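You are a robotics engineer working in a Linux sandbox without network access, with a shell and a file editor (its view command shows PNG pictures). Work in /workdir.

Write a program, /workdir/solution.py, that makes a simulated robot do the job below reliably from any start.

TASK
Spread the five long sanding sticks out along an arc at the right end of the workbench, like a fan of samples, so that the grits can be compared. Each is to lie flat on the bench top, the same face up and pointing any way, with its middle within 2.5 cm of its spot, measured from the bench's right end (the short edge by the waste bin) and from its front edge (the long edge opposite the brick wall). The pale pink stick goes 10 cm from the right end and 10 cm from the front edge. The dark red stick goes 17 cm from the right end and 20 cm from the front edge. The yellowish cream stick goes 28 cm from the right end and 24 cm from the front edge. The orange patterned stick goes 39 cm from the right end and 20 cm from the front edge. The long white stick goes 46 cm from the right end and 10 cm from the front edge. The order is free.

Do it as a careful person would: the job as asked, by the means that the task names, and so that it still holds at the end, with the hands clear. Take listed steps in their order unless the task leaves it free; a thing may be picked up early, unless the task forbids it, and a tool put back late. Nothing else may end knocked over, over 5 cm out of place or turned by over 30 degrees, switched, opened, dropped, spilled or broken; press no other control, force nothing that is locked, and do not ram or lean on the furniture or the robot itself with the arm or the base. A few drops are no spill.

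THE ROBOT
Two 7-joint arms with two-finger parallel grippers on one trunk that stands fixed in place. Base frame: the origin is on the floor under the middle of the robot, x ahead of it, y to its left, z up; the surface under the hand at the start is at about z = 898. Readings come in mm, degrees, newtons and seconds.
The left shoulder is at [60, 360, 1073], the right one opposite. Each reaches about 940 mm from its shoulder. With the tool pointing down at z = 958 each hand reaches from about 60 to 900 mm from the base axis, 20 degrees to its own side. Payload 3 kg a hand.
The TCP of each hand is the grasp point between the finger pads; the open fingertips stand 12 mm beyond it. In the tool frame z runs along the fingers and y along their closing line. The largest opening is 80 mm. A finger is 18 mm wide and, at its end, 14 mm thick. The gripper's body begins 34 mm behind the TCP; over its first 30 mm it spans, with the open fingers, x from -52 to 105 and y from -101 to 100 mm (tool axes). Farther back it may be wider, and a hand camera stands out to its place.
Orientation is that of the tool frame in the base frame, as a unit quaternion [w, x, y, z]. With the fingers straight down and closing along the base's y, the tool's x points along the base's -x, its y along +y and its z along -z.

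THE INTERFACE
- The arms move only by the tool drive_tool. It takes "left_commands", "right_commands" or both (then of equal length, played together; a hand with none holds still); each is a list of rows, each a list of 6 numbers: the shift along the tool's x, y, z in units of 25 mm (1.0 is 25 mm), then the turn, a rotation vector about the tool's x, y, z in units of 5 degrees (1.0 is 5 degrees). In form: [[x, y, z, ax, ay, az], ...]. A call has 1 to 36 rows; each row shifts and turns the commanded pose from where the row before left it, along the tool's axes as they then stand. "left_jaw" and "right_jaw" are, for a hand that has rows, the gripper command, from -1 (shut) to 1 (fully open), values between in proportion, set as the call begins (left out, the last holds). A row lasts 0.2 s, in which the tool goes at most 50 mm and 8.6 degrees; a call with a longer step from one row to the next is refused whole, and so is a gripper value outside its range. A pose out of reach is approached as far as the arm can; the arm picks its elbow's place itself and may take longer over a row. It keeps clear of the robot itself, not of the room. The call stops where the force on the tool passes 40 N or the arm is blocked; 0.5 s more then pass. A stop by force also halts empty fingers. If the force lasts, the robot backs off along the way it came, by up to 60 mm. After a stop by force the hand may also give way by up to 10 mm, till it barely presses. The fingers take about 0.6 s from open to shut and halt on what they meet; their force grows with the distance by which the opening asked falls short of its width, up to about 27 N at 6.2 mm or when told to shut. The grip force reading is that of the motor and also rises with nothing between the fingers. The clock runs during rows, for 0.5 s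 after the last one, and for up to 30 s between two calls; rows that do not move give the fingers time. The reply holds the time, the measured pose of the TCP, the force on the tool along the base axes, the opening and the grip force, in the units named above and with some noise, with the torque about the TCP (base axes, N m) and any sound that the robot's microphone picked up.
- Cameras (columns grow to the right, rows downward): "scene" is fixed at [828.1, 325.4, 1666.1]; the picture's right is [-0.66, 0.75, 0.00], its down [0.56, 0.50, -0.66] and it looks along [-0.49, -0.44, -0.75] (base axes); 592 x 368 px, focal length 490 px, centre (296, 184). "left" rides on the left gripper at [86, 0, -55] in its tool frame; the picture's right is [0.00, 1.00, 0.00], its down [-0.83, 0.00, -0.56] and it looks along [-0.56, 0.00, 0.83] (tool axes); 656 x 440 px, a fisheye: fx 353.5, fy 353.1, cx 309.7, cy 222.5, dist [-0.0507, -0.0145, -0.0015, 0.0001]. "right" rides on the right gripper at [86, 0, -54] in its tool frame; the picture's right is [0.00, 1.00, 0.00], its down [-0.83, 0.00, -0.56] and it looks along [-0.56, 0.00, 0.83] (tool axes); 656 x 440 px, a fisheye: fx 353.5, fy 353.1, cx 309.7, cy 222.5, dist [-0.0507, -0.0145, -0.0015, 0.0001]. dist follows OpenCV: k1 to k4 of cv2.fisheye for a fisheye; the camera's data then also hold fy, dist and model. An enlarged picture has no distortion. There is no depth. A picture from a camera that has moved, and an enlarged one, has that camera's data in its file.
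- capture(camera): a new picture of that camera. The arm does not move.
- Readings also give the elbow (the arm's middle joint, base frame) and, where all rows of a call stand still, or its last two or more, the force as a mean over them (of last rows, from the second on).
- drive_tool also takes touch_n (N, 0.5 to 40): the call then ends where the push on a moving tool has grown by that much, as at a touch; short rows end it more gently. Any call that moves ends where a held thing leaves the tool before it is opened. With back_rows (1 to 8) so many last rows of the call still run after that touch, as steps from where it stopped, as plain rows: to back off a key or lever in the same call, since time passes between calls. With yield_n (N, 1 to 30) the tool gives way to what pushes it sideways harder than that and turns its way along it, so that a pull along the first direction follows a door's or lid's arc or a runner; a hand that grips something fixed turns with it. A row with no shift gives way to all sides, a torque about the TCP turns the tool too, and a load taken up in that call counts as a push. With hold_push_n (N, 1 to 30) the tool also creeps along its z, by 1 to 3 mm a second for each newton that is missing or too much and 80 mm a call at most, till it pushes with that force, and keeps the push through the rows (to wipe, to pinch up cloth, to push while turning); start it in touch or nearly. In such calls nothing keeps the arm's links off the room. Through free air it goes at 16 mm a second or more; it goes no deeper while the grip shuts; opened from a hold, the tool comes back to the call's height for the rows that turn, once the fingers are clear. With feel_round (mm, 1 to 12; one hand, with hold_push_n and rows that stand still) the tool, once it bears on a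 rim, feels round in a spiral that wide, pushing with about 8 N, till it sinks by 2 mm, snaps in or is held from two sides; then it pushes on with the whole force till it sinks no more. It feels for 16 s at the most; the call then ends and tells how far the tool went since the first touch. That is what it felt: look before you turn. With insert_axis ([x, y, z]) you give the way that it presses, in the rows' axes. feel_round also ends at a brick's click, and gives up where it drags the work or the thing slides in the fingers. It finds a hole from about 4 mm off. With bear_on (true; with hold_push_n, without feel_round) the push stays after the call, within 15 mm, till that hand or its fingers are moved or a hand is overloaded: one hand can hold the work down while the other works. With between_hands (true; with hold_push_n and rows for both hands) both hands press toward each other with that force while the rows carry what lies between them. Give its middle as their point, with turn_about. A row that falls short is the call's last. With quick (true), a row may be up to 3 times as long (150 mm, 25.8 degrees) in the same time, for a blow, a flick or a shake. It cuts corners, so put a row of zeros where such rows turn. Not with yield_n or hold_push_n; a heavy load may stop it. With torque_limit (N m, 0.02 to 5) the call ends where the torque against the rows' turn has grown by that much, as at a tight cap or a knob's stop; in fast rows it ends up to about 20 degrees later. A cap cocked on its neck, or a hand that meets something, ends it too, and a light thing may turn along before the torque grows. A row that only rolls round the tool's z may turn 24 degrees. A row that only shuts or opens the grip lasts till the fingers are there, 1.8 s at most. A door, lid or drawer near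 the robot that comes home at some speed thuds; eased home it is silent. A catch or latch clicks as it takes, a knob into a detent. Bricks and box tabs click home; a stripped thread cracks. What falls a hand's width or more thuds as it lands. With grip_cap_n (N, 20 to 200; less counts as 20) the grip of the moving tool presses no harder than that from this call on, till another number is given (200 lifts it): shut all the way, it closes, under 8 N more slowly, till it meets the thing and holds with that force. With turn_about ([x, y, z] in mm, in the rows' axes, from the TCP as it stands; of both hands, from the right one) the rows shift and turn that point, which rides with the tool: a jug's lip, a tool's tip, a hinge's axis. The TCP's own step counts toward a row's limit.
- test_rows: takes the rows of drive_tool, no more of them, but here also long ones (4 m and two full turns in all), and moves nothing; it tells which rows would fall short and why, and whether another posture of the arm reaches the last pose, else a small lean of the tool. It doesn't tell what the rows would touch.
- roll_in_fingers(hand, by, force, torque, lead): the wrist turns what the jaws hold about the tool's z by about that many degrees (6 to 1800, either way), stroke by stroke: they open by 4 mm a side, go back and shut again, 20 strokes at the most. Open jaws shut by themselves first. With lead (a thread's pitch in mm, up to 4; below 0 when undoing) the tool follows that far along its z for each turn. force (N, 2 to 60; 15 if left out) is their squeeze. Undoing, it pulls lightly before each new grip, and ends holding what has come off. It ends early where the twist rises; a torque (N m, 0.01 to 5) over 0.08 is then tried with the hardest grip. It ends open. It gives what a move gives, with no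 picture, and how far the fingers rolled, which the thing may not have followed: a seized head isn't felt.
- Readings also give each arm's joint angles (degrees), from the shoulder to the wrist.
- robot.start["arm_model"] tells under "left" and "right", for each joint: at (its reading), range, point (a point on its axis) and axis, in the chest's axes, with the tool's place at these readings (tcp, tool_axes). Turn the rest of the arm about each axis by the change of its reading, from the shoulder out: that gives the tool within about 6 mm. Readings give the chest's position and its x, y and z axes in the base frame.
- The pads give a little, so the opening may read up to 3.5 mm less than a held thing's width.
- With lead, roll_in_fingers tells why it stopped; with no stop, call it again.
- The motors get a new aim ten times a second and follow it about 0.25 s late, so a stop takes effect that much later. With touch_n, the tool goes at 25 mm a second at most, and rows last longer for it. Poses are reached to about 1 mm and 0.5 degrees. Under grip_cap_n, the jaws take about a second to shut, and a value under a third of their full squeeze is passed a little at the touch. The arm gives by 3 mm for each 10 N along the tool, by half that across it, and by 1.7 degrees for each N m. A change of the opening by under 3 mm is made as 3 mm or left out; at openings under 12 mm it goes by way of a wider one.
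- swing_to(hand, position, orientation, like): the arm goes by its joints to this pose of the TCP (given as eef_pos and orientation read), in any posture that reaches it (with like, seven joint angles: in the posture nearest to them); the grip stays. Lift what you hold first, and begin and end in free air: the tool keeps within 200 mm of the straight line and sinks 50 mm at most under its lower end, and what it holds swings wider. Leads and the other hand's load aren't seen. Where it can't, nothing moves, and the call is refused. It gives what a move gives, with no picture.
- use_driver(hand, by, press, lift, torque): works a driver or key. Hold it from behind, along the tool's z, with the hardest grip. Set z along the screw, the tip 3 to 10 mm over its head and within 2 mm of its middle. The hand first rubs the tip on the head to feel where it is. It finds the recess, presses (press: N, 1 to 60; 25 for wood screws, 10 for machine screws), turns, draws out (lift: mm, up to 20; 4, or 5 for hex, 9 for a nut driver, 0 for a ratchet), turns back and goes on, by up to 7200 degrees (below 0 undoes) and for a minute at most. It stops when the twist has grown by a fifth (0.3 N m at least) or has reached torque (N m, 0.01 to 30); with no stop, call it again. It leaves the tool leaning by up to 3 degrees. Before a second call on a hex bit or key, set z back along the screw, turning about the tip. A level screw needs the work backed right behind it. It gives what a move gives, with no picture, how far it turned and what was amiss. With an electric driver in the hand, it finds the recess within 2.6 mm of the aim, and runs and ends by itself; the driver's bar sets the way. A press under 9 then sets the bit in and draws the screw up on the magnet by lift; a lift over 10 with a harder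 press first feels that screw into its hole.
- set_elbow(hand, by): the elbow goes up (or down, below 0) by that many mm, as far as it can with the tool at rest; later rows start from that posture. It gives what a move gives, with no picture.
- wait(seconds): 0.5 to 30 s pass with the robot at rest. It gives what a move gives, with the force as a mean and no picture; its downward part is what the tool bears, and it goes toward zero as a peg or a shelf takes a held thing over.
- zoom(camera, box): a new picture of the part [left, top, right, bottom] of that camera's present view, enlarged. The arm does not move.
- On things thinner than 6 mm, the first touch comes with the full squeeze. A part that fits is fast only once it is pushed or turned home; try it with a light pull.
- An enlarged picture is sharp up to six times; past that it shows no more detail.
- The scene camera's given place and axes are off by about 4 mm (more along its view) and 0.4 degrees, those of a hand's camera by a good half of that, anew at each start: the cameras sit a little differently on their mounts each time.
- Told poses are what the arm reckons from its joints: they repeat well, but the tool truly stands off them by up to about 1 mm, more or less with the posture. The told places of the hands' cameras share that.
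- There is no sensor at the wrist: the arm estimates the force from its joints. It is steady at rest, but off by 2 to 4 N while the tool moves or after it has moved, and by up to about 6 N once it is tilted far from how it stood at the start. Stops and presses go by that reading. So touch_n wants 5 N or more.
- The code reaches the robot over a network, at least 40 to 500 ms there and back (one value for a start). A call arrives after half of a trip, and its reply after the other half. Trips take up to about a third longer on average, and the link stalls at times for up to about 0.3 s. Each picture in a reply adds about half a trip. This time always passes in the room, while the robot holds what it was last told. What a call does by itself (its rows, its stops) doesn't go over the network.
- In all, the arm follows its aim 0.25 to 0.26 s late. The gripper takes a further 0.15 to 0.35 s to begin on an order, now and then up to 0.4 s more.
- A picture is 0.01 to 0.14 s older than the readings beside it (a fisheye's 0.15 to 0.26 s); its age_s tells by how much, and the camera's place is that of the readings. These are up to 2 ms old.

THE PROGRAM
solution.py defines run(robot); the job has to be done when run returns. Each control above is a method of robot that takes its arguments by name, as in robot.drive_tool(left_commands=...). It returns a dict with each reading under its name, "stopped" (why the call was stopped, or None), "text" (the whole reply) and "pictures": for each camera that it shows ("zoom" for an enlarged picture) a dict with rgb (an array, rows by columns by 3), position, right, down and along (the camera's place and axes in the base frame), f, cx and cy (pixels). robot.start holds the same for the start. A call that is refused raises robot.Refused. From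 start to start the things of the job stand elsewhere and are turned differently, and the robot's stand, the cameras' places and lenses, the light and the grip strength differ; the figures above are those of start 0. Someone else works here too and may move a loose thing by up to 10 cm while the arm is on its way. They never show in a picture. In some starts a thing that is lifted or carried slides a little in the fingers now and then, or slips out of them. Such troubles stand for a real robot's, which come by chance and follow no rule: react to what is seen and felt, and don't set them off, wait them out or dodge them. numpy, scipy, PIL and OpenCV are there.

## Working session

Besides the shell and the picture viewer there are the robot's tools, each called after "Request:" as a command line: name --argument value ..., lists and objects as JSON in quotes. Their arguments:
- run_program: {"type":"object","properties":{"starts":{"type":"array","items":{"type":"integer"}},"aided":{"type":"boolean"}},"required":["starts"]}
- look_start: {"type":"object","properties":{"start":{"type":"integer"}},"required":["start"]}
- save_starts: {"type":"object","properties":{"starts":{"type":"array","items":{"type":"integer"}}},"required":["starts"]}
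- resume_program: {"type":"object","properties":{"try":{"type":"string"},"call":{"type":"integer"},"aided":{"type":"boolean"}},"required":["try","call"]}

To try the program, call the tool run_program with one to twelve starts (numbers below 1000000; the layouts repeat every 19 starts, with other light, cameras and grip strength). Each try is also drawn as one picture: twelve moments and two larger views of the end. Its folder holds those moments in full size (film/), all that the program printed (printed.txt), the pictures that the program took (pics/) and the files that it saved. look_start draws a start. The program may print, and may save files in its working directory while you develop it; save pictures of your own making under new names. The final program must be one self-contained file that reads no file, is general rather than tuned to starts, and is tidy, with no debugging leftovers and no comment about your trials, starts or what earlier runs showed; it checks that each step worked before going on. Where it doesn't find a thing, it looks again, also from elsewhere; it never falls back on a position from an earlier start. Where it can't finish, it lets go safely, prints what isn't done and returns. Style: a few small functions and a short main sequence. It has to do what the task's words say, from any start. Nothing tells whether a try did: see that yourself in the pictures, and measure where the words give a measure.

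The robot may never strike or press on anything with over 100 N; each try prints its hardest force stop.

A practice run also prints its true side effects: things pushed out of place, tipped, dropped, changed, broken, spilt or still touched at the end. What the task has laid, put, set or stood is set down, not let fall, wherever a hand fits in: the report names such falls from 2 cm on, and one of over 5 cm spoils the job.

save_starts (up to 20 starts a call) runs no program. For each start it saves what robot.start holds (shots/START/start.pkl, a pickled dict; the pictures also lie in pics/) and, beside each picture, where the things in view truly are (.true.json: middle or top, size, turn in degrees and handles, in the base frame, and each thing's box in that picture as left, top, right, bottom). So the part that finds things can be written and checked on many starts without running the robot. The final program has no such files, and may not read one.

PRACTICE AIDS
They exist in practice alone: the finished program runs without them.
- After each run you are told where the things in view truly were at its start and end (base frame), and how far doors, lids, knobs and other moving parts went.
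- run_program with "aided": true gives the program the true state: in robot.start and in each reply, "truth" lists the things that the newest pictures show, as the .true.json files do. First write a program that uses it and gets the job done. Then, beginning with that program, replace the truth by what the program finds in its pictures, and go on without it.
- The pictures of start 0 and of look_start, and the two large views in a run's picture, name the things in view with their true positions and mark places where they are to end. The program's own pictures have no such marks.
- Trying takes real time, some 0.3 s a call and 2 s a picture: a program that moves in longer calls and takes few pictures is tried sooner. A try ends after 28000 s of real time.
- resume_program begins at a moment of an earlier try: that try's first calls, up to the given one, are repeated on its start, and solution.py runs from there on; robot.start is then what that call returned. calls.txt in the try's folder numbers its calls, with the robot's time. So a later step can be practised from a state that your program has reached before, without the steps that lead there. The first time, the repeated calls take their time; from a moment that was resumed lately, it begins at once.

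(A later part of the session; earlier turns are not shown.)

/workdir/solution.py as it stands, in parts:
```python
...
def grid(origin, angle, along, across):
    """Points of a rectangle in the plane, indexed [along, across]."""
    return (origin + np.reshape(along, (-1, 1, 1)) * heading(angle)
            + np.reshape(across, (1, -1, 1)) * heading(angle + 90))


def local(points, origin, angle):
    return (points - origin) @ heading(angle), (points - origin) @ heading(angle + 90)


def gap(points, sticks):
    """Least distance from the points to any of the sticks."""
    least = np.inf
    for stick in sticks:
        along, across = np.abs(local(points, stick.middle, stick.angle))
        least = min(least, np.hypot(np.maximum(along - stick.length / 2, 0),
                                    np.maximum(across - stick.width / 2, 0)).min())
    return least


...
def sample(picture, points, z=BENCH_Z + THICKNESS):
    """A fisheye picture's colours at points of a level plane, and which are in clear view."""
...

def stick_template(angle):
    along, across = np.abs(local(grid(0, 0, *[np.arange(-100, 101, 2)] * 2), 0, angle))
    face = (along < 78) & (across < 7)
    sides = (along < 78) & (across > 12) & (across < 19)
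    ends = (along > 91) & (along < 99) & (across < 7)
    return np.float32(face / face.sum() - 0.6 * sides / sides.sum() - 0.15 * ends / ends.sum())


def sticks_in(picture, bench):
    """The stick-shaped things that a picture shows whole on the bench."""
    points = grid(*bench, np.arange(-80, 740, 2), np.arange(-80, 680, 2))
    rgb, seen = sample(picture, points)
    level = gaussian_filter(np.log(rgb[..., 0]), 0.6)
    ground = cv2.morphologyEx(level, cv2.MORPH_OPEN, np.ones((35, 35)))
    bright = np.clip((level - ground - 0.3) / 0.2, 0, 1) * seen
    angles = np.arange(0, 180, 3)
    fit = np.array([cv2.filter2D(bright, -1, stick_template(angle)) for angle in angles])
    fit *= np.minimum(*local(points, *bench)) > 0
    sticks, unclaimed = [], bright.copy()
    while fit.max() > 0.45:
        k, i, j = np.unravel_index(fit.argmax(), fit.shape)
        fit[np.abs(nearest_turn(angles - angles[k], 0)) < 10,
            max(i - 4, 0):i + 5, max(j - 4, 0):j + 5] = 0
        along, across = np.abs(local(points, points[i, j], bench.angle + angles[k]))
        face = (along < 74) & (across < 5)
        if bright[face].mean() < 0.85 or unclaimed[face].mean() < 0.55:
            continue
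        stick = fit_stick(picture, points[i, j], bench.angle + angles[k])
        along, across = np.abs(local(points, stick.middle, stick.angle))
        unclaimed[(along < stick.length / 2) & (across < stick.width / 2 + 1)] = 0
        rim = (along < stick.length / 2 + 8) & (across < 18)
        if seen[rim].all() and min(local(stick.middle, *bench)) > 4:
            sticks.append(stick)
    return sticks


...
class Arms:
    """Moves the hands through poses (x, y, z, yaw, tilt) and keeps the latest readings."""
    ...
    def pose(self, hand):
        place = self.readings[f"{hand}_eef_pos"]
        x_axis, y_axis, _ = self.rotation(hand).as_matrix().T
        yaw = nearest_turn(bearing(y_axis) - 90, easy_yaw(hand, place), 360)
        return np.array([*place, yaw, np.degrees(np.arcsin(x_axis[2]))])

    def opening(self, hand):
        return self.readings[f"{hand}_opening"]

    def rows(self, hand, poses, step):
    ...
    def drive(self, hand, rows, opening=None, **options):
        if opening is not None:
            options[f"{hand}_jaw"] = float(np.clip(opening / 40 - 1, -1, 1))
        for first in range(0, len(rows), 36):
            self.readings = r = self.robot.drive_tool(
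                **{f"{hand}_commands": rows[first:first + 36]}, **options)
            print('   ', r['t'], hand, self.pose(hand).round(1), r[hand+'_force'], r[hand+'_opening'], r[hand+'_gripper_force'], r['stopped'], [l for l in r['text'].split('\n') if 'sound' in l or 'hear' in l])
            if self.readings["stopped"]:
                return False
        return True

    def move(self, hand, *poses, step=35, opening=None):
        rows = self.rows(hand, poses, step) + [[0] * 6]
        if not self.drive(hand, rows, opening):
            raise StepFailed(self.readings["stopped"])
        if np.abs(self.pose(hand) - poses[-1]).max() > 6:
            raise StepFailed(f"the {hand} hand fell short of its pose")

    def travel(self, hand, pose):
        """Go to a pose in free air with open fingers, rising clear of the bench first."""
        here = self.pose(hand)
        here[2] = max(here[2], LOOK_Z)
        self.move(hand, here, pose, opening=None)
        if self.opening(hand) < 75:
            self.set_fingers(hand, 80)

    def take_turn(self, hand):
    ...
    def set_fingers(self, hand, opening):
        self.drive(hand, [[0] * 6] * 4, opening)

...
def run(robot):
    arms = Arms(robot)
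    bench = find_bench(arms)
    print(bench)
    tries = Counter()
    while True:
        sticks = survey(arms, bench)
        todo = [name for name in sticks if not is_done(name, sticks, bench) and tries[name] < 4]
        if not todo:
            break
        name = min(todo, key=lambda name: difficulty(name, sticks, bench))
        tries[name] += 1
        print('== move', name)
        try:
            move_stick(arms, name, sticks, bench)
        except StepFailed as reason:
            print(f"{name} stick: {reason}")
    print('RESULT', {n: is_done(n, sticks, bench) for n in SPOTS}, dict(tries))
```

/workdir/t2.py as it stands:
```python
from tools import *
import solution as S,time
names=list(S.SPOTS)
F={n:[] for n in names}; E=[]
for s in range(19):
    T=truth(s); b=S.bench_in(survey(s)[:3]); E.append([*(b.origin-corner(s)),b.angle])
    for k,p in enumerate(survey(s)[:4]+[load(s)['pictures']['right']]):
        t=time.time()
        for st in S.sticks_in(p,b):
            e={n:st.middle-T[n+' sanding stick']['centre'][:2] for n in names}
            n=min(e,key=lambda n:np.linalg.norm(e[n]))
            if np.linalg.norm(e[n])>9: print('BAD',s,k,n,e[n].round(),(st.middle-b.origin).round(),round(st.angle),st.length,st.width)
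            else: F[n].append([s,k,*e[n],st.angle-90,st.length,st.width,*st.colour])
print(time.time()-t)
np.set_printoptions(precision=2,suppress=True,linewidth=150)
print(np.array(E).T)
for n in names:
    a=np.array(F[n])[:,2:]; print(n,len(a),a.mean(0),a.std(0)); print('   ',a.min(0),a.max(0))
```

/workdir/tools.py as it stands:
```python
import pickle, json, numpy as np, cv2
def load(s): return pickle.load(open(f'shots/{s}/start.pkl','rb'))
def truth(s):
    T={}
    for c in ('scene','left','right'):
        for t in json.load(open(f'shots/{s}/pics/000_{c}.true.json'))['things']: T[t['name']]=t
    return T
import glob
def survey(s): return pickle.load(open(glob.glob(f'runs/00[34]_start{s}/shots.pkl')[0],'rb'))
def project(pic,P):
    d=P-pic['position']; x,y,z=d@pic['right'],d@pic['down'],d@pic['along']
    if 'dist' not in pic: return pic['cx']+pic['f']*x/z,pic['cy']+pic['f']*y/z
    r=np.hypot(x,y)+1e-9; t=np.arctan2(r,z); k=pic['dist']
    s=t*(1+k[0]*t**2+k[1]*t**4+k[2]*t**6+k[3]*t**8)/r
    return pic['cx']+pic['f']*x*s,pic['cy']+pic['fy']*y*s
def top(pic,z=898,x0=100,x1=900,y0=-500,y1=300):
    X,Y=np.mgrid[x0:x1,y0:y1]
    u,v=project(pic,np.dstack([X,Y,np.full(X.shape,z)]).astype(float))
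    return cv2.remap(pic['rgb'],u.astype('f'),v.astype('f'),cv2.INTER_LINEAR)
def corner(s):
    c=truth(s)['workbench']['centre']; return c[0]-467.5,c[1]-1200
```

```bash
cd /workdir; cat > log.py <<'E'
import sys,re
t=open(sys.argv[1]).read()
t=re.sub(r'np\.float\d+\(([^)]*)\)',r'\1',t)
t=re.sub(r'-?\d+\.\d+e[+-]\d+',lambda m:'%.1f'%float(m.group()),t)
t=re.sub(r'(\d\.\d\d)\d+',r'\1',t)
t=t.replace('the force on the tool changed by as much as was asked; the commanded pose now lies on the row\'s line, as far along as the tool got','TOUCH').replace(' None []','')
t=re.sub(r'  +',' ',t)
print(t)
E
python3 log.py runs/005_start0/printed.txt | grep -v ' 11[0-9][0-9]\.[0-9] .* 79\.[0-9] ' | cut -c1-330 | head -120
```

```text
 3.5 left [ 400. 450.3 1179.9 0. -0. ] [0.7, 0.8, 0.7] 80.0 0.0
 6.5 right [ 449.4 -30.1 1159.5 -0.1 32.0] [-1.7, -0.5, -1.5] 80.0 0.0
 9.5 right [ 380.7 -190.9 1199.9 -0.3 31.9] [-0.8, 0.3, -0.4] 80.0 0.0
 12.1 right [ 519.2 -149.3 1180.0 0.4 32.0] [-0.5, 0.6, -0.1] 80.0 0.0
Frame(origin=array([ 211., -353.]), angle=0)
 18.4 right [ 411.4 -132.5 1190.1 -0.2 21.9] [-0.3, 0.0, 0.5] 80.0 0.1
 21.8 right [ 591.2 -183.3 1159.6 -0.1 2.2] [0.0, -0.1, 0.4] 80.0 0.0
survey 5 {'pink': ([238.9, -146.3], 89.4, 165.0, 20.5, [0.34, 0.07]), 'white': ([587.6, -89.0], 89.8, 180.5, 21.0, [0.09, 0.09]), 'red': ([644.0, -283.0], 90.0, 179.0, 20.0, [0.5, 0.17]), 'patterned': ([657.9, -89.0], 89.8, 178.0, 23.0, [0.25, 0.27]), 'cream': ([583.8, -288.5], 89.6, 166.0, 19.5, [0.10, 0.18])}
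== move pink
 26.7 right [ 400.6 -480.4 1181.3 0.1 -0.1] [0.7, -0.3, 0.3] 80.0 0.0
 test left [ 311. -253. 910. -74. 0.] every row is in reach
 31.9 left [ 239.7 -126.5 1048.7 -90.6 -0.1] [0.1, 1.6, 1.7] 80.0 0.0
 near [([242.0, -143.5], 90.0, 160.5, 19.0), ([215.5, -159.5], 90.0, 162.0, 24.0)]
 grip Grip(offset=0, opening=35.0, margin=0.0)
 34.9 left [ 242.7 -142.5 940.0 -90.2 0.1] [1.0, 0.3, 2.1] 35.1 0.0
 36.5 left [ 242.1 -144.1 915.9 -89.6 0.1] [0.9, 0.6, 2.3] 35.1 0.0
 39.9 left [ 242.0 -143.9 910.0 -89.6 0.2] [0.3, 0.8, 1.4] 35.1 0.0 stopped in row 13 (left hand): TOUCH []
 41.9 left [ 242.0 -144.0 910.0 -89.6 0.1] [0.5, 0.7, 1.2] 17.8 26.7
 43.6 left [ 242.1 -143.8 922.4 -89.6 0.1] [0.7, 0.7, -0.9] 17.8 27.3
 45.6 left [ 302.1 -238.5 921.7 -76.4 0.3] [-0.5, 2.4, -0.1] 0.0 20.6 stopped in row 7 (left hand): the held thing left the tool; the commanded pose is now the measured one []
 47.4 left [ 302.0 -238.6 921.9 -76.4 0.3] [0.6, 2.6, -0.1] 12.0 0.0
 49.2 left [ 302.1 -238.9 951.7 -76.4 0.3] [0.4, 1.6, -1.2] 12.0 0.0
pink stick: stopped in row 7 (left hand): the held thing left the tool; the commanded pose is now the measured one
 55.0 left [ 401. 450.2 1179.4 0. 0. ] [0.3, 1.0, 0.5] 12.0 0.1
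 57.4 left [ 400.9 450.0 1179.4 0.0 -0.1] [0.2, 0.9, 0.5] 80.0 0.1
 60.9 right [ 410.6 -133.2 1190. 0. 21.9] [0.0, 0.5, -0.7] 80.0 0.0
 64.2 right [ 591.4 -182.4 1159.8 -0.1 1.9] [0.5, 0.1, -0.3] 80.0 0.0
survey 5 {'pink': ([270.1, -196.6], 97.8, 165.5, 20.5, [0.36, 0.09]), 'white': ([587.2, -89.0], 89.6, 180.0, 20.5, [0.09, 0.09]), 'red': ([644.1, -283.5], 89.8, 180.0, 20.0, [0.5, 0.17]), 'patterned': ([657.5, -89.5], 90.0, 178.0, 23.0, [0.25, 0.27]), 'cream': ([583.6, -289.0], 89.8, 166.0, 19.0, [0.10, 0.18])}
== move pink
 69.1 right [ 400.3 -481.3 1180.3 0.2 0.2] [0.0, 0.0, -0.9] 80.0 0.0
 test left [ 311. -253. 910. -74. 0.] every row is in reach
 74.5 left [ 267.0 -177.1 1050.5 -82.3 -0.1] [1.1, 0.8, 0.2] 80.0 0.1
 near [([273.1, -194.0], 97.8, 160.5, 19.0)]
 grip Grip(offset=0, opening=35.0, margin=8)
 77.9 left [ 272.9 -193.8 940.3 -82.1 0.1] [-0.4, 0.1, 1.6] 35.3 0.1
 79.5 left [ 272.8 -194.1 916.1 -82.1 0.1] [0.7, 1.3, 2.1] 35.3 0.1
 82.5 left [ 272.9 -194.5 910.3 -82.1 0. ] [1.3, 0.3, 3.1] 35.3 0.0 stopped in row 11 (left hand): TOUCH []
 84.7 left [ 272.9 -194.5 910.3 -82.1 0. ] [1.2, 0.4, 3.1] 0.0 19.8
 86.3 left [ 272.9 -194.4 922.3 -82.1 0. ] [1.4, 2.7, -0.4] 0.0 20.0
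 88.3 left [ 273. -194.4 922.2 -82.1 0. ] [1.3, 2.6, -0.5] 12.0 0.0
 90.1 left [ 272.9 -193.8 951.9 -82.1 0. ] [0.4, 1.4, 0.2] 12.0 0.1
pink stick: it is not in the fingers
 95.7 left [ 400.1 449.9 1180.6 0.2 -0.3] [0.4, 0.5, 0.7] 12.0 0.1
 101.5 right [ 410.9 -132.4 1189.8 0. 22.1] [0.7, -0.8, -0.4] 80.0 0.1
 104.9 right [ 592.1 -183.3 1160.2 0.1 1.8] [1.4, -1.0, 0.3] 80.0 0.0
survey 5 {'pink': ([347.6, -256.0], 99.4, 166.5, 20.5, [0.36, 0.09]), 'white': ([587.2, -89.0], 89.6, 180.5, 20.0, [0.09, 0.09]), 'red': ([643.8, -283.0], 89.6, 179.0, 19.0, [0.5, 0.17]), 'patterned': ([657.6, -89.2], 90.2, 178.0, 23.0, [0.25, 0.27]), 'cream': ([583.5, -288.8], 90.0, 166.0, 20.0, [0.10, 0.18])}
== move pink
 110.0 right [ 398.5 -479.8 1179.6 -0.0 0.2] [0.9, 0.2, 0.0] 80.0 0.1
 test left [ 311. -253. 910. -74. 0.] every row is in reach
 115.7 left [ 342.2 -236.0 1047.7 -80.7 -0.1] [0.6, 2.1, 0.5] 79.8 0.1
 near [([349.6, -252.2], 99.6, 161.0, 19.0)]
 grip Grip(offset=0, opening=35.0, margin=8)
 118.7 left [ 349.9 -251.8 939.9 -80.7 0. ] [0.2, 2.0, 2.1] 35.1 0.0
 120.3 left [ 349.7 -251.7 916.0 -80.2 0.2] [1.0, 2.7, 2.5] 35.1 0.0
 123.7 left [ 349.9 -251.6 910.1 -80.2 0.2] [0.6, 0.3, 2.0] 35.1 0.0 stopped in row 13 (left hand): TOUCH []
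 125.7 left [ 349.9 -251.6 910.1 -80.1 0.2] [0.5, 0.2, 1.7] 17.8 26.9
 127.3 left [ 350. -252. 922.3 -80.1 0. ] [1.3, -0.1, -1.8] 17.8 27.3
 128.8 left [ 310.9 -252.7 921.7 -74.6 0.1] [2.4, 1.5, -0.1] 17.8 27.2
 130.2 left [ 310.9 -252.9 915.5 -74.6 0.1] [0.4, 0.8, 1.1] 17.8 27.0
 133.5 left [ 310.7 -253. 909.9 -74.6 0. ] [1.1, 1.1, 1.6] 17.8 27.1 stopped in row 13 (left hand): TOUCH []
 135.3 left [ 310.7 -253. 909.9 -74.6 0. ] [1.0, 1.0, 1.3] 29.8 0.0
 137.2 left [ 310.9 -253.4 940.3 -74.6 0. ] [-0.1, 1.9, -2.0] 29.8 0.0
 143.3 left [ 397.6 450.5 1180.3 0.2 -0.0] [0.9, 0.6, 0.6] 29.8 0.2
 146.2 left [ 397.7 450.4 1180.2 0.2 -0.0] [0.9, 0.6, 0.5] 80.0 0.0
 149.4 right [ 411.1 -133.1 1189.9 -0.1 21.9] [0.7, 0.5, -0.2] 80.0 0.0
 152.8 right [ 590.9 -183.3 1159.4 -0.1 2.1] [0.2, 0.1, -0.4] 80.0 0.0
survey 5 {'pink': ([307.6, -257.4], 105.0, 166.0, 20.5, [0.36, 0.09]), 'white': ([587.5, -89.0], 90.0, 180.0, 20.5, [0.09, 0.09]), 'red': ([643.9, -283.0], 89.8, 179.0, 19.0, [0.5, 0.17]), 'patterned': ([657.6, -89.5], 89.8, 178.0, 23.5, [0.25, 0.27]), 'cream': ([583.6, -289.0], 89.8, 166.0, 19.5, [0.10, 0.18])}
== move white
 test right [311. 107. 910. 74. 0.] every row is in reach
 158.6 right [ 586.8 -108.6 1048.1 90.5 0.3] [0.8, -0.5, -1.6] 80.0 0.0
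 near [([590.5, -90.5], 89.6, 182.0, 20.0), ([661.5, -90.5], 90.0, 179.5, 22.5)]
 grip Grip(offset=0, opening=36.0, margin=8)
 161.5 right [ 591.2 -90.4 940.6 89.4 -0.1] [-0.1, -0.5, -0.8] 35.7 0.1
 163.2 right [ 590.1 -90.4 915.5 89.4 -0.2] [0.0, 0.1, -0.8] 35.7 0.1
 166.8 right [ 590.4 -90.4 909.9 89.6 -0.2] [0.4, 0.8, 0.3] 35.7 0.1 stopped in row 14 (right hand): TOUCH []
 168.8 right [ 590.5 -90.5 909.9 89.6 -0.2] [0.6, 0.1, 0.3] 17.8 27.2
 170.3 right [ 590.6 -90.1 921.8 89.6 -0.2] [-0.7, -0.8, -0.3] 17.8 27.3
 175.0 right [310.1 106.5 922.1 74.5 0.1] [1.0, 0.3, -1.5] 17.8 27.1
 176.3 right [311.3 107.5 914.4 74.5 0.1] [0.5, 0.3, -0.6] 17.8 27.2
 179.4 right [311.8 107.9 909.9 74.5 -0. ] [0.5, 0.2, -0.2] 17.8 26.8 stopped in row 11 (right hand): TOUCH []
 181.4 right [311.8 107.9 909.9 74.5 -0. ] [0.5, 0.8, -0.9] 29.8 0.1
 183.2 right [ 312.1 107.4 939.9 74.5 -0.2] [0.0, 0.6, 0.2] 29.8 0.0
 187.4 right [ 409.9 -132.6 1191.2 -0.2 22.0] [0.6, 0.0, -0.3] 29.8 0.1
 189.4 right [ 410. -132.4 1191. 0. 22.1] [1.1, 0.1, -0.3] 80.0 0.0
 192.8 right [ 591.8 -183.2 1160.7 -0.2 1.8] [1.2, 0.8, -0.9] 80.0 0.0
survey 5 {'pink': ([307.4, -257.1], 105.2, 165.5, 20.5, [0.36, 0.09]), 'white': ([310.3, 110.4], 74.2, 180.0, 20.0, [0.05, 0.05]), 'red': ([644.2, -283.0], 89.6, 179.0, 20.0, [0.5, 0.17]), 'patterned': ([658.1, -89.0], 89.8, 177.5, 22.0, [0.25, 0.27]), 'cream': ([583.6, -288.5], 89.8, 166.0, 19.5, [0.10, 0.18])}
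== move patterned
 test right [411. 37. 910. 36. 0.] every row is in reach
 198.4 right [ 657.5 -108.5 1048.3 89.8 -0.1] [-0.5, 0.0, -0.3] 80.0 0.1
 near [([660.4, -90.5], 89.8, 179.0, 21.5)]
 grip Grip(offset=0, opening=37.5, margin=8)
 201.3 right [ 660.1 -89.8 939.3 89.8 -0.2] [0.5, 0.7, -0.3] 37.2 0.1
 202.9 right [ 660.6 -90.2 916.4 89.7 -0.2] [0.6, 0.7, -0.1] 37.2 0.1
 206.4 right [ 661.0 -90.3 909.9 89.7 -0.2] [-0.4, 0.4, 0.5] 37.2 0.1 stopped in row 13 (right hand): TOUCH []
 208.4 right [ 661.0 -90.3 909.9 89.7 -0.2] [-0.3, 0.0, 0.3] 19.9 26.7
 210.1 right [ 660.7 -90.3 922.0 89.7 -0.2] [0.0, 0.0, -0.7] 19.9 26.7
 214.1 right [410.6 36.5 921.3 36.6 0.4] [0.2, -0.2, 0.0] 19.9 27.3
 215.5 right [ 410.7 36.5 915.6 36.1 -0.3] [-0.1, -0.2, -0.7] 19.9 26.8
 218.6 right [ 411.2 36.8 909.8 36.1 -0.3] [0.0, 0.8, 0.0] 19.9 27.2 stopped in row 11 (right hand): TOUCH []
 220.6 right [ 411.2 36.8 909.8 36.1 -0.3] [0.0, 0.8, 0.2] 31.9 0.0
 222.4 right [ 410.5 36.6 939.6 36.1 -0.3] [-0.1, 0.2, -0.7] 31.9 0.1
 225.7 right [ 410.2 -132.6 1190.6 0. 21.9] [-0.5, 0.8, 0.0] 31.9 0.0
survey 5 {'pink': ([307.0, -257.0], 105.0, 166.0, 20.5, [0.36, 0.09]), 'white': ([309.9, 110.5], 74.2, 180.0, 20.0, [0.01, 0.05]), 'red': ([643.9, -283.5], 89.8, 179.0, 20.0, [0.50, 0.17]), 'patterned': ([410.7, 37.4], 36.0, 178.0, 22.0, [0.17, 0.27]), 'cream': ([583.1, -289.0], 89.8, 166.0, 19.5, [0.10, 0.18])}
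== move cream
 test right [451. -73. 910. 0. 0.] every row is in reach
 237.3 right [ 583.0 -308.5 1048.5 89.8 -0.1] [0.0, 0.0, -0.4] 79.8 0.2
 near [([648.2, -282.5], 89.6, 180.0, 19.0), ([307.1, -253.9], 104.8, 165.0, 20.0), ([587.3, -288.5], 89.6, 166.0, 19.0)]
 grip Grip(offset=0, opening=35.0, margin=8)
 240.2 right [ 587.8 -287.6 939.8 89.8 -0.1] [0.1, -0.5, 0.6] 34.9 0.0
 241.8 right [ 586.8 -288.9 915.6 89.4 -0.1] [0.2, 0.3, 0.6] 34.9 0.0
 245.2 right [ 586.9 -288.8 909.9 89.4 -0.1] [-0.3, 0.3, 0.6] 34.9 0.0 stopped in row 13 (right hand): TOUCH []
 247.1 right [ 586.9 -288.8 910.0 89.4 -0.1] [-0.1, 0.1, 0.2] 16.8 27.4
 248.8 right [ 586.8 -288.7 921.5 89.4 -0.1] [0.2, -0.1, -0.4] 16.8 27.1
 252.0 right [ 451.5 -73.5 922.2 0.2 -0.1] [0.9, -0.1, 0.1] 0.0 21.5 stopped in row 14 (right hand): the held thing left the tool; the commanded pose is now the measured one []
 254.0 right [ 451.3 -73.2 922.1 0.2 -0.1] [0.5, -0.2, 0.6] 12.0 0.1
 255.8 right [ 451.4 -73.4 952.2 0.2 -0.1] [0.4, 0.5, -0.9] 12.0 0.0
cream stick: stopped in row 14 (right hand): the held thing left the tool; the commanded pose is now the measured one
 258.5 right [ 410.9 -133.2 1190. -0. 21.9] [-0.3, -0.3, 0.2] 12.0 0.1
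survey 5 {'pink': ([307.6, -257.4], 105.0, 166.0, 20.0, [0.36, 0.09]), 'white': ([310.5, 109.8], 74.4, 180.0, 20.0, [0.02, 0.05]), 'red': ([645.3, -282.7], 89.6, 178.5, 19.5, [0.5, 0.15]), 'patterned': ([411.5, 37.2], 35.8, 178.0, 22.0, [0.18, 0.27]), 'cream': ([470.0, -101.1], 11.0, 165.0, 19.5, [0.10, 0.18])}
== move red
```

View /workdir/runs/005_start0/film.png

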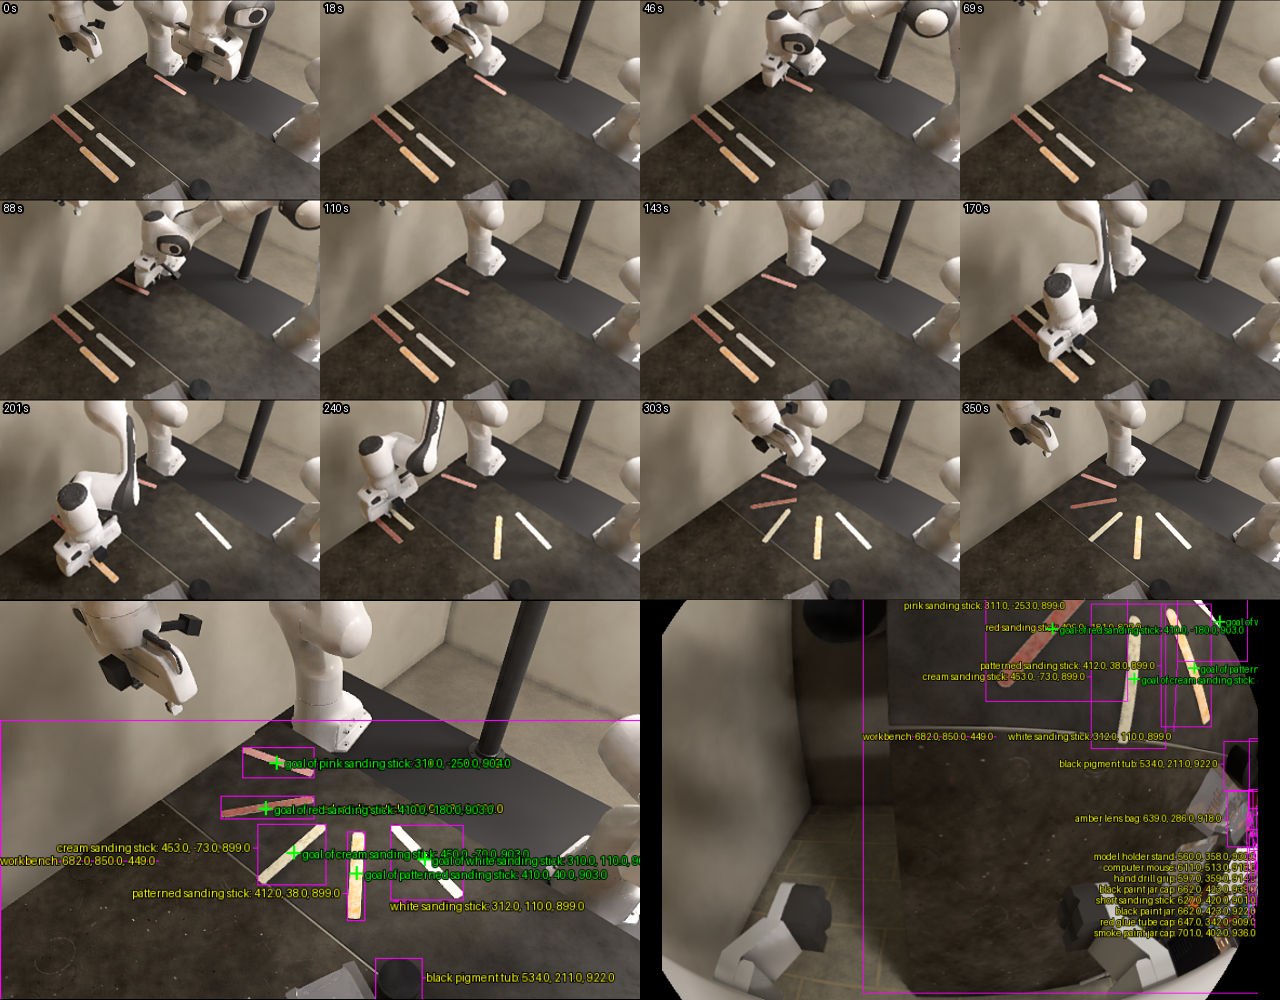

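```bash
cd /workdir; cp solution.py core.py; python3 - <<'E'
import re
t=open('core.py').read()
t='\n'.join(l for l in t.split('\n') if not re.match(r"\s*print\(('|bench\))",l))
t=t.replace("self.readings = r = self","self.readings = self")
t=t.replace('''        self.move(hand, here, pose, opening=None)
        if self.opening(hand) < 75:
            self.set_fingers(hand, 80)
''','''        self.move(hand, here, pose, opening=80)
''')
t=t.replace('''def stick_template(angle):''','''def stands_out(picture, stick):
    """Whether darker bench borders a stick at one side and one end at least."""
    def level(along, across):
        return np.median(sample(picture, grid(stick.middle, stick.angle, along, across))[0][..., 0])

    along, across = np.arange(-70, 71, 2), np.arange(-5, 6)
    end, side = stick.length / 2, stick.width / 2
    return (any(level(along, way * (side - 4)) > 1.4 * level(along, way * (side + 4)) for way in (-1, 1))
            and any(level(way * (end - 6), across) > 1.4 * level(way * (end + 5), across) for way in (-1, 1)))


def stick_template(angle):''')
t=t.replace('''        along, across = np.abs(local(points, stick.middle, stick.angle))
        unclaimed[''','''        if min(local(stick.middle, *bench)) < 4 or not stands_out(picture, stick):
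            continue
        along, across = np.abs(local(points, stick.middle, stick.angle))
        unclaimed[''')
t=t.replace('''        rim = (along < stick.length / 2 + 8) & (across < 18)
        if seen[rim].all() and min(local(stick.middle, *bench)) > 4:''','''        if seen[(along < stick.length / 2 + 8) & (across < 18)].all():''')
t=t.replace("fit *= np.minimum(*local(points, *bench)) > 0","front, end = local(points, *bench)\n    fit *= (front > 0) & (end > 0) & (end < 570)")
t=t.replace("tries[name] < 4","tries[name] < 7")
open('core.py','w').write(t)
E
cat > devtail.py <<'E'


# ---- development logging
import builtins as _b, pickle as _pk
_log = open('log.txt', 'w')
def _L(*a):
    _b.print(*a, file=_log, flush=True)
def _fmt(s): return '(%.1f %.1f a%.1f L%.0f W%.1f c%.2f %.2f)' % (*s.middle, s.angle, s.length, s.width, *s.colour)
_pics = []
_drive = Arms.drive
def _d(self, hand, rows, opening=None, **o):
    ok = _drive(self, hand, rows, opening, **o); r = self.readings
    _L('    t%.1f' % r['t'], hand, ' '.join('%.1f' % v for v in self.pose(hand)), 'F', r[hand+'_force'], 'o', r[hand+'_opening'], r[hand+'_gripper_force'], (r['stopped'] or '')[:90], [k + ':' + str(v) for k, v in r.items() if 'sound' in k or 'hear' in k] or '')
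    return ok
Arms.drive = _d
_reach = Arms.reaches
def _r(self, hand, poses):
    ok = _reach(self, hand, poses)
    if not ok: _L('  UNREACHED', hand, np.round(poses).tolist(), self.robot.test_rows(**{f"{hand}_commands": self.rows(hand, poses, 150)})['text'][:300])
    return ok
Arms.reaches = _r
def _wrap(name, show):
    f = globals()[name]
    def g(*a, **k):
        out = f(*a, **k); show(out, *a); return out
    globals()[name] = g
_wrap('find_bench', lambda o, *a: _L('bench', o))
_wrap('sticks_in', lambda o, *a: _L('  seen', *map(_fmt, o)))
_wrap('survey', lambda o, *a: _L('survey', *[n + _fmt(s) for n, s in o.items()]))
_wrap('choose_hand', lambda o, *a: _L('  hand', o))
_wrap('pick_up', lambda o, *a: _L('  picked', o[1]))
_ms = move_stick
def move_stick(arms, name, *a, **k):
    _L('== move', name)
    try:
        return _ms(arms, name, *a, **k)
    except StepFailed as e:
        _L('== FAILED', name, e); raise
E
cat core.py devtail.py > solution.py; sed -i 's/import solution as S/import core as S/' t2.py; python3 t2.py | grep -v '^  '
```

```text
BAD 18 4 patterned [8. 6.] [449. 331.] 90 180.5 23.0
1.2540109157562256
[[-4.5 -1.5 -0.5  2.5  1.5  1.5 -2.5 -2.5  1.5  0.5 -3.5 -0.5 -1.5 -2.5 -2.5 -1.5 -0.5 -0.5  3.5]
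 [-4.  -2.   1.   0.  -1.   1.  -2.   3.   2.   4.  -3.  -2.  -1.   1.  -4.  -2.  -2.   0.   1. ]
 [ 0.   0.   0.   0.   0.   0.   0.   0.   0.   0.   0.   0.   0.   0.   0.   0.   0.   0.   0. ]]
pink 61 [ -0.73   0.14  -0.03 163.89  20.12   0.34   0.1 ] [2.17 2.05 0.22 1.33 0.47 0.03 0.03]
white 17 [  0.09   0.07  -0.08 180.    20.74   0.1    0.14] [2.24 3.07 0.26 2.22 0.79 0.04 0.05]
red 9 [ -0.18   0.53   0.07 177.61  19.89   0.52   0.24] [3.3  1.84 0.39 2.18 0.99 0.04 0.04]
patterned 10 [ -0.5    0.25  -0.12 177.1   23.1    0.29   0.35] [2.39 3.04 0.36 2.08 0.86 0.05 0.05]
cream 16 [ -0.59  -0.55  -0.04 164.5   19.97   0.13   0.26] [2.3  2.2  0.24 1.98 0.76 0.04 0.04]
```

Request:
run_program --starts '[11,14,4,16,12,3]'

```text
start 11: the program ran to its end; ended at 222 s after 100 calls; force stops 0; side effects: none; picture: runs/006_start11/film.png
truly, at the start (base frame, mm): pink sanding stick middle [355.0, -69.0, 899.0], turned -90.0 degrees; workbench middle [683.0, 900.0, 449.0], turned -90.0 degrees; red sanding stick middle [660.0, -214.0, 899.0], turned -90.0 degrees; cream sanding stick middle [624.0, -138.0, 899.0], turned -90.0 degrees; patterned sanding stick middle [660.0, -24.0, 899.0], turned -90.0 degrees; white sanding stick middle [605.0, -27.0, 899.0], turned -90.0 degrees; black pigment tub middle [534.0, 261.0, 922.0], turned -90.0 degrees; copper parts bag middle [613.0, 215.0, 904.0]; grey parts bag middle [631.0, 294.0, 904.0]; amber lens bag middle [639.0, 336.0, 918.0]; red glue tube middle [654.0, 366.0, 909.0], turned -73.0 degrees; model holder stand middle [561.0, 408.0, 930.0], turned -90.0 degrees; hand drill grip middle [597.0, 409.0, 914.0], turned -86.0 degrees; red glue tube cap middle [647.0, 392.0,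 909.0], turned -73.0 degrees; large parts bag middle [762.0, 229.0, 903.0]; red bottle tip middle [680.0, 423.0, 903.0], turned -109.0 degrees
truly, at the end (base frame, mm): pink sanding stick middle [316.0, -203.0, 899.0], turned -75.0 degrees; workbench middle [683.0, 900.0, 449.0], turned -90.0 degrees; red sanding stick middle [415.0, -132.0, 899.0], turned -36.0 degrees; cream sanding stick middle [455.0, -22.0, 899.0], turned 180.0 degrees; patterned sanding stick middle [416.0, 88.0, 899.0], turned -144.0 degrees; white sanding stick middle [315.0, 158.0, 899.0], turned -106.0 degrees; model holder stand middle [561.0, 408.0, 930.0], turned -90.0 degrees; hand drill grip middle [597.0, 409.0, 914.0], turned -86.0 degrees; window insert middle [600.0, 498.0, 901.0], turned -19.0 degrees; black pigment tub middle [534.0, 261.0, 922.0], turned -90.0 degrees; black paint jar cap middle [662.0, 473.0, 939.0], turned -165.0 degrees; computer mouse middle [611.0, 563.0, 918.0], turned -78.0 degrees; window insert middle [620.0, 492.0, 901.0], turned -63.0 degrees; short sanding stick middle [627.0, 470.0, 901.0], turned -33.0 degrees; red glue tube cap middle [647.0, 392.0, 909.0], turned -73.0 degrees; black paint jar middle [662.0, 473.0, 922.0], turned -165.0 degrees

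start 14: the program ran to its end; ended at 204 s after 104 calls; force stops 0; side effects: none; picture: runs/006_start14/film.png
truly, at the start (base frame, mm): pink sanding stick middle [611.0, -98.0, 899.0], turned -90.0 degrees; workbench middle [782.0, 900.0, 449.0], turned -90.0 degrees; red sanding stick middle [760.0, -209.0, 899.0], turned -90.0 degrees; cream sanding stick middle [709.0, -212.0, 899.0], turned -90.0 degrees; patterned sanding stick middle [751.0, -19.0, 899.0], turned -90.0 degrees; white sanding stick middle [707.0, -22.0, 899.0], turned -90.0 degrees; black pigment tub middle [634.0, 261.0, 922.0], turned -90.0 degrees; copper parts bag middle [712.0, 215.0, 904.0]; grey parts bag middle [731.0, 295.0, 904.0]; amber lens bag middle [739.0, 336.0, 918.0]; red glue tube middle [754.0, 366.0, 909.0], turned -73.0 degrees; model holder stand middle [660.0, 408.0, 930.0], turned -90.0 degrees; hand drill grip middle [697.0, 409.0, 914.0], turned -86.0 degrees; red glue tube cap middle [747.0, 392.0, 909.0], turned -73.0 degrees; large parts bag middle [862.0, 229.0, 903.0]; red bottle tip middle [780.0, 423.0, 903.0], turned -109.0 degrees
truly, at the end (base frame, mm): pink sanding stick middle [412.0, -204.0, 899.0], turned -75.0 degrees; workbench middle [782.0, 900.0, 449.0], turned -90.0 degrees; red sanding stick middle [511.0, -133.0, 899.0], turned -36.0 degrees; cream sanding stick middle [552.0, -24.0, 899.0], turned 0.0 degrees; patterned sanding stick middle [513.0, 87.0, 899.0], turned -144.0 degrees; white sanding stick middle [413.0, 156.0, 899.0], turned -106.0 degrees; model holder stand middle [660.0, 408.0, 930.0], turned -90.0 degrees; parts tray middle [450.0, 700.0, 907.0], turned -90.0 degrees; black pigment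 tub middle [634.0, 261.0, 922.0], turned -90.0 degrees; hand drill grip middle [697.0, 409.0, 914.0], turned -86.0 degrees; window insert middle [709.0, 497.0, 901.0], turned -7.0 degrees; computer mouse middle [711.0, 563.0, 918.0], turned -78.0 degrees; short sanding stick middle [727.0, 470.0, 901.0], turned -33.0 degrees; window insert middle [726.0, 502.0, 901.0], turned -86.0 degrees; black paint jar cap middle [762.0, 473.0, 939.0], turned -165.0 degrees; red glue tube cap middle [747.0, 392.0, 909.0], turned -73.0 degrees

start 4: the program ran to its end; ended at 221 s after 104 calls; force stops 0; side effects: none; picture: runs/006_start4/film.png
truly, at the start (base frame, mm): pink sanding stick middle [479.0, -21.0, 899.0], turned -90.0 degrees; workbench middle [782.0, 900.0, 449.0], turned -90.0 degrees; red sanding stick middle [760.0, -164.0, 899.0], turned -90.0 degrees; cream sanding stick middle [676.0, -164.0, 899.0], turned -90.0 degrees; patterned sanding stick middle [760.0, 26.0, 899.0], turned -90.0 degrees; white sanding stick middle [690.0, 26.0, 899.0], turned -90.0 degrees; black pigment tub middle [634.0, 261.0, 922.0], turned -90.0 degrees; copper parts bag middle [712.0, 215.0, 904.0]; grey parts bag middle [731.0, 295.0, 904.0]; amber lens bag middle [739.0, 336.0, 918.0]; model holder stand middle [660.0, 408.0, 930.0], turned -90.0 degrees; red glue tube middle [754.0, 366.0, 909.0], turned -73.0 degrees; hand drill grip middle [697.0, 409.0, 914.0], turned -86.0 degrees; red glue tube cap middle [747.0, 392.0, 909.0], turned -73.0 degrees; large parts bag middle [862.0, 229.0, 903.0]; black paint jar cap middle [762.0, 473.0, 939.0], turned -165.0 degrees
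truly, at the end (base frame, mm): pink sanding stick middle [417.0, -200.0, 899.0], turned -74.0 degrees; workbench middle [782.0, 900.0, 449.0], turned -90.0 degrees; red sanding stick middle [518.0, -130.0, 899.0], turned -36.0 degrees; cream sanding stick middle [555.0, -20.0, 899.0], turned -180.0 degrees; patterned sanding stick middle [517.0, 90.0, 899.0], turned -144.0 degrees; white sanding stick middle [417.0, 161.0, 899.0], turned -106.0 degrees; model holder stand middle [660.0, 408.0, 930.0], turned -90.0 degrees; parts tray middle [450.0, 700.0, 907.0], turned -90.0 degrees; black pigment tub middle [634.0, 261.0, 922.0], turned -90.0 degrees; hand drill grip middle [697.0, 409.0, 914.0], turned -86.0 degrees; computer mouse middle [711.0, 563.0, 918.0], turned -78.0 degrees; short sanding stick middle [727.0, 470.0, 901.0], turned -33.0 degrees; black paint jar cap middle [762.0, 473.0, 939.0], turned -165.0 degrees; strip of black tape middle [649.0, 689.0, 900.0], turned -90.0 degrees; red glue tube cap middle [747.0, 392.0, 909.0], turned -73.0 degrees; amber lens bag middle [739.0, 336.0, 918.0]

start 16: the program ran to its end; ended at 189 s after 100 calls; force stops 0; side effects: none; picture: runs/006_start16/film.png
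truly, at the start (base frame, mm): pink sanding stick middle [287.0, -39.0, 899.0], turned -90.0 degrees; workbench middle [733.0, 950.0, 449.0], turned -90.0 degrees; red sanding stick middle [710.0, -185.0, 899.0], turned -90.0 degrees; cream sanding stick middle [641.0, -170.0, 899.0], turned -90.0 degrees; patterned sanding stick middle [690.0, -21.0, 899.0], turned -90.0 degrees; white sanding stick middle [640.0, 5.0, 899.0], turned -90.0 degrees; copper parts bag middle [663.0, 265.0, 904.0]; black pigment tub middle [584.0, 311.0, 922.0], turned -90.0 degrees; grey parts bag middle [681.0, 344.0, 904.0]; amber lens bag middle [689.0, 386.0, 918.0]; large parts bag middle [812.0, 279.0, 903.0]; red glue tube middle [704.0, 416.0, 909.0], turned -73.0 degrees; red glue tube cap middle [697.0, 442.0, 909.0], turned -73.0 degrees; model holder stand middle [611.0, 458.0, 930.0], turned -90.0 degrees; hand drill grip middle [647.0, 459.0, 914.0], turned -86.0 degrees; scale rule middle [910.0, 255.0, 906.0], turned -76.0 degrees
truly, at the end (base frame, mm): pink sanding stick middle [366.0, -155.0, 899.0], turned -74.0 degrees; workbench middle [733.0, 950.0, 449.0], turned -90.0 degrees; red sanding stick middle [466.0, -83.0, 899.0], turned -36.0 degrees; cream sanding stick middle [504.0, 27.0, 899.0], turned -180.0 degrees; patterned sanding stick middle [464.0, 136.0, 899.0], turned -144.0 degrees; white sanding stick middle [365.0, 205.0, 899.0], turned -106.0 degrees; model holder stand middle [611.0, 458.0, 930.0], turned -90.0 degrees; black pigment tub middle [584.0, 311.0, 922.0], turned -90.0 degrees; hand drill grip middle [647.0, 459.0, 914.0], turned -86.0 degrees; window insert middle [650.0, 548.0, 901.0], turned -19.0 degrees; window insert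 middle [660.0, 547.0, 901.0], turned -7.0 degrees; amber lens bag middle [689.0, 386.0, 918.0]; window insert middle [670.0, 542.0, 901.0], turned -63.0 degrees; short sanding stick middle [677.0, 520.0, 901.0], turned -33.0 degrees; black paint jar cap middle [712.0, 523.0, 939.0], turned -165.0 degrees; red glue tube cap middle [697.0, 442.0, 909.0], turned -73.0 degrees

start 12: the program ran to its end; ended at 240 s after 117 calls; force stops 0; side effects: none; picture: runs/006_start12/film.png
truly, at the start (base frame, mm): pink sanding stick middle [515.0, -69.0, 899.0], turned -90.0 degrees; workbench middle [783.0, 950.0, 449.0], turned -90.0 degrees; red sanding stick middle [780.0, -177.0, 899.0], turned -90.0 degrees; cream sanding stick middle [705.0, -184.0, 899.0], turned -90.0 degrees; patterned sanding stick middle [760.0, 9.0, 899.0], turned -90.0 degrees; white sanding stick middle [702.0, -10.0, 899.0], turned -90.0 degrees; black pigment tub middle [634.0, 311.0, 922.0], turned -90.0 degrees; copper parts bag middle [713.0, 265.0, 904.0]; model holder stand middle [661.0, 458.0, 930.0], turned -90.0 degrees; grey parts bag middle [731.0, 344.0, 904.0]; amber lens bag middle [739.0, 386.0, 918.0]; hand drill grip middle [697.0, 459.0, 914.0], turned -86.0 degrees; red glue tube middle [754.0, 416.0, 909.0], turned -73.0 degrees; red glue tube cap middle [747.0, 442.0, 909.0], turned -73.0 degrees; large parts bag middle [862.0, 279.0, 903.0]; black paint jar cap middle [762.0, 523.0, 939.0], turned -165.0 degrees
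truly, at the end (base frame, mm): pink sanding stick middle [414.0, -151.0, 899.0], turned -74.0 degrees; workbench middle [783.0, 950.0, 449.0], turned -90.0 degrees; red sanding stick middle [513.0, -80.0, 899.0], turned -36.0 degrees; cream sanding stick middle [553.0, 29.0, 899.0], turned 0.0 degrees; patterned sanding stick middle [515.0, 139.0, 899.0], turned -144.0 degrees; white sanding stick middle [414.0, 209.0, 899.0], turned -105.0 degrees; model holder stand middle [661.0, 458.0, 930.0], turned -90.0 degrees; black pigment tub middle [634.0, 311.0, 922.0], turned -90.0 degrees; hand drill grip middle [697.0, 459.0, 914.0], turned -86.0 degrees; parts tray middle [450.0, 750.0, 907.0], turned -90.0 degrees; short sanding stick middle [727.0, 520.0, 901.0], turned -33.0 degrees; amber lens bag middle [739.0, 386.0, 918.0]; computer mouse middle [711.0, 613.0, 918.0], turned -78.0 degrees; black paint jar cap middle [762.0, 523.0, 939.0], turned -165.0 degrees; red glue tube cap middle [747.0, 442.0, 909.0], turned -73.0 degrees; grey parts bag middle [731.0, 344.0, 904.0]
red stick: stopped in row 16 (right hand): the held thing left the tool; the commanded pose is now the measured one

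start 3: the program ran to its end; ended at 194 s after 100 calls; force stops 0; side effects: none; picture: runs/006_start3/film.png
truly, at the start (base frame, mm): pink sanding stick middle [303.0, -129.0, 899.0], turned -90.0 degrees; workbench middle [732.0, 850.0, 449.0], turned -90.0 degrees; red sanding stick middle [721.0, -266.0, 899.0], turned -90.0 degrees; cream sanding stick middle [659.0, -252.0, 899.0], turned -90.0 degrees; patterned sanding stick middle [730.0, -91.0, 899.0], turned -90.0 degrees; white sanding stick middle [642.0, -52.0, 899.0], turned -90.0 degrees; black pigment tub middle [584.0, 211.0, 922.0], turned -90.0 degrees; copper parts bag middle [662.0, 165.0, 904.0]; grey parts bag middle [681.0, 245.0, 904.0]; amber lens bag middle [689.0, 286.0, 918.0]; model holder stand middle [610.0, 358.0, 930.0], turned -90.0 degrees; red glue tube middle [704.0, 316.0, 909.0], turned -73.0 degrees; hand drill grip middle [647.0, 359.0, 914.0], turned -86.0 degrees; red glue tube cap middle [697.0, 342.0, 909.0], turned -73.0 degrees; large parts bag middle [812.0, 179.0, 903.0]; red bottle tip middle [730.0, 373.0, 903.0], turned -109.0 degrees
truly, at the end (base frame, mm): pink sanding stick middle [368.0, -252.0, 899.0], turned -74.0 degrees; workbench middle [732.0, 850.0, 449.0], turned -90.0 degrees; red sanding stick middle [468.0, -179.0, 899.0], turned -36.0 degrees; cream sanding stick middle [506.0, -70.0, 899.0], turned 180.0 degrees; patterned sanding stick middle [467.0, 40.0, 899.0], turned -144.0 degrees; white sanding stick middle [367.0, 109.0, 899.0], turned -106.0 degrees; model holder stand middle [610.0, 358.0, 930.0], turned -90.0 degrees; parts tray middle [400.0, 650.0, 907.0], turned -90.0 degrees; hand drill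 grip middle [647.0, 359.0, 914.0], turned -86.0 degrees; computer mouse middle [661.0, 513.0, 918.0], turned -78.0 degrees; strip of black tape middle [599.0, 639.0, 900.0], turned -90.0 degrees; black paint jar cap middle [712.0, 423.0, 939.0], turned -165.0 degrees; short sanding stick middle [677.0, 420.0, 901.0], turned -33.0 degrees; black pigment tub middle [584.0, 211.0, 922.0], turned -90.0 degrees; black paint jar middle [712.0, 423.0, 922.0], turned -165.0 degrees; red glue tube cap middle [697.0, 342.0, 909.0], turned -73.0 degrees
```

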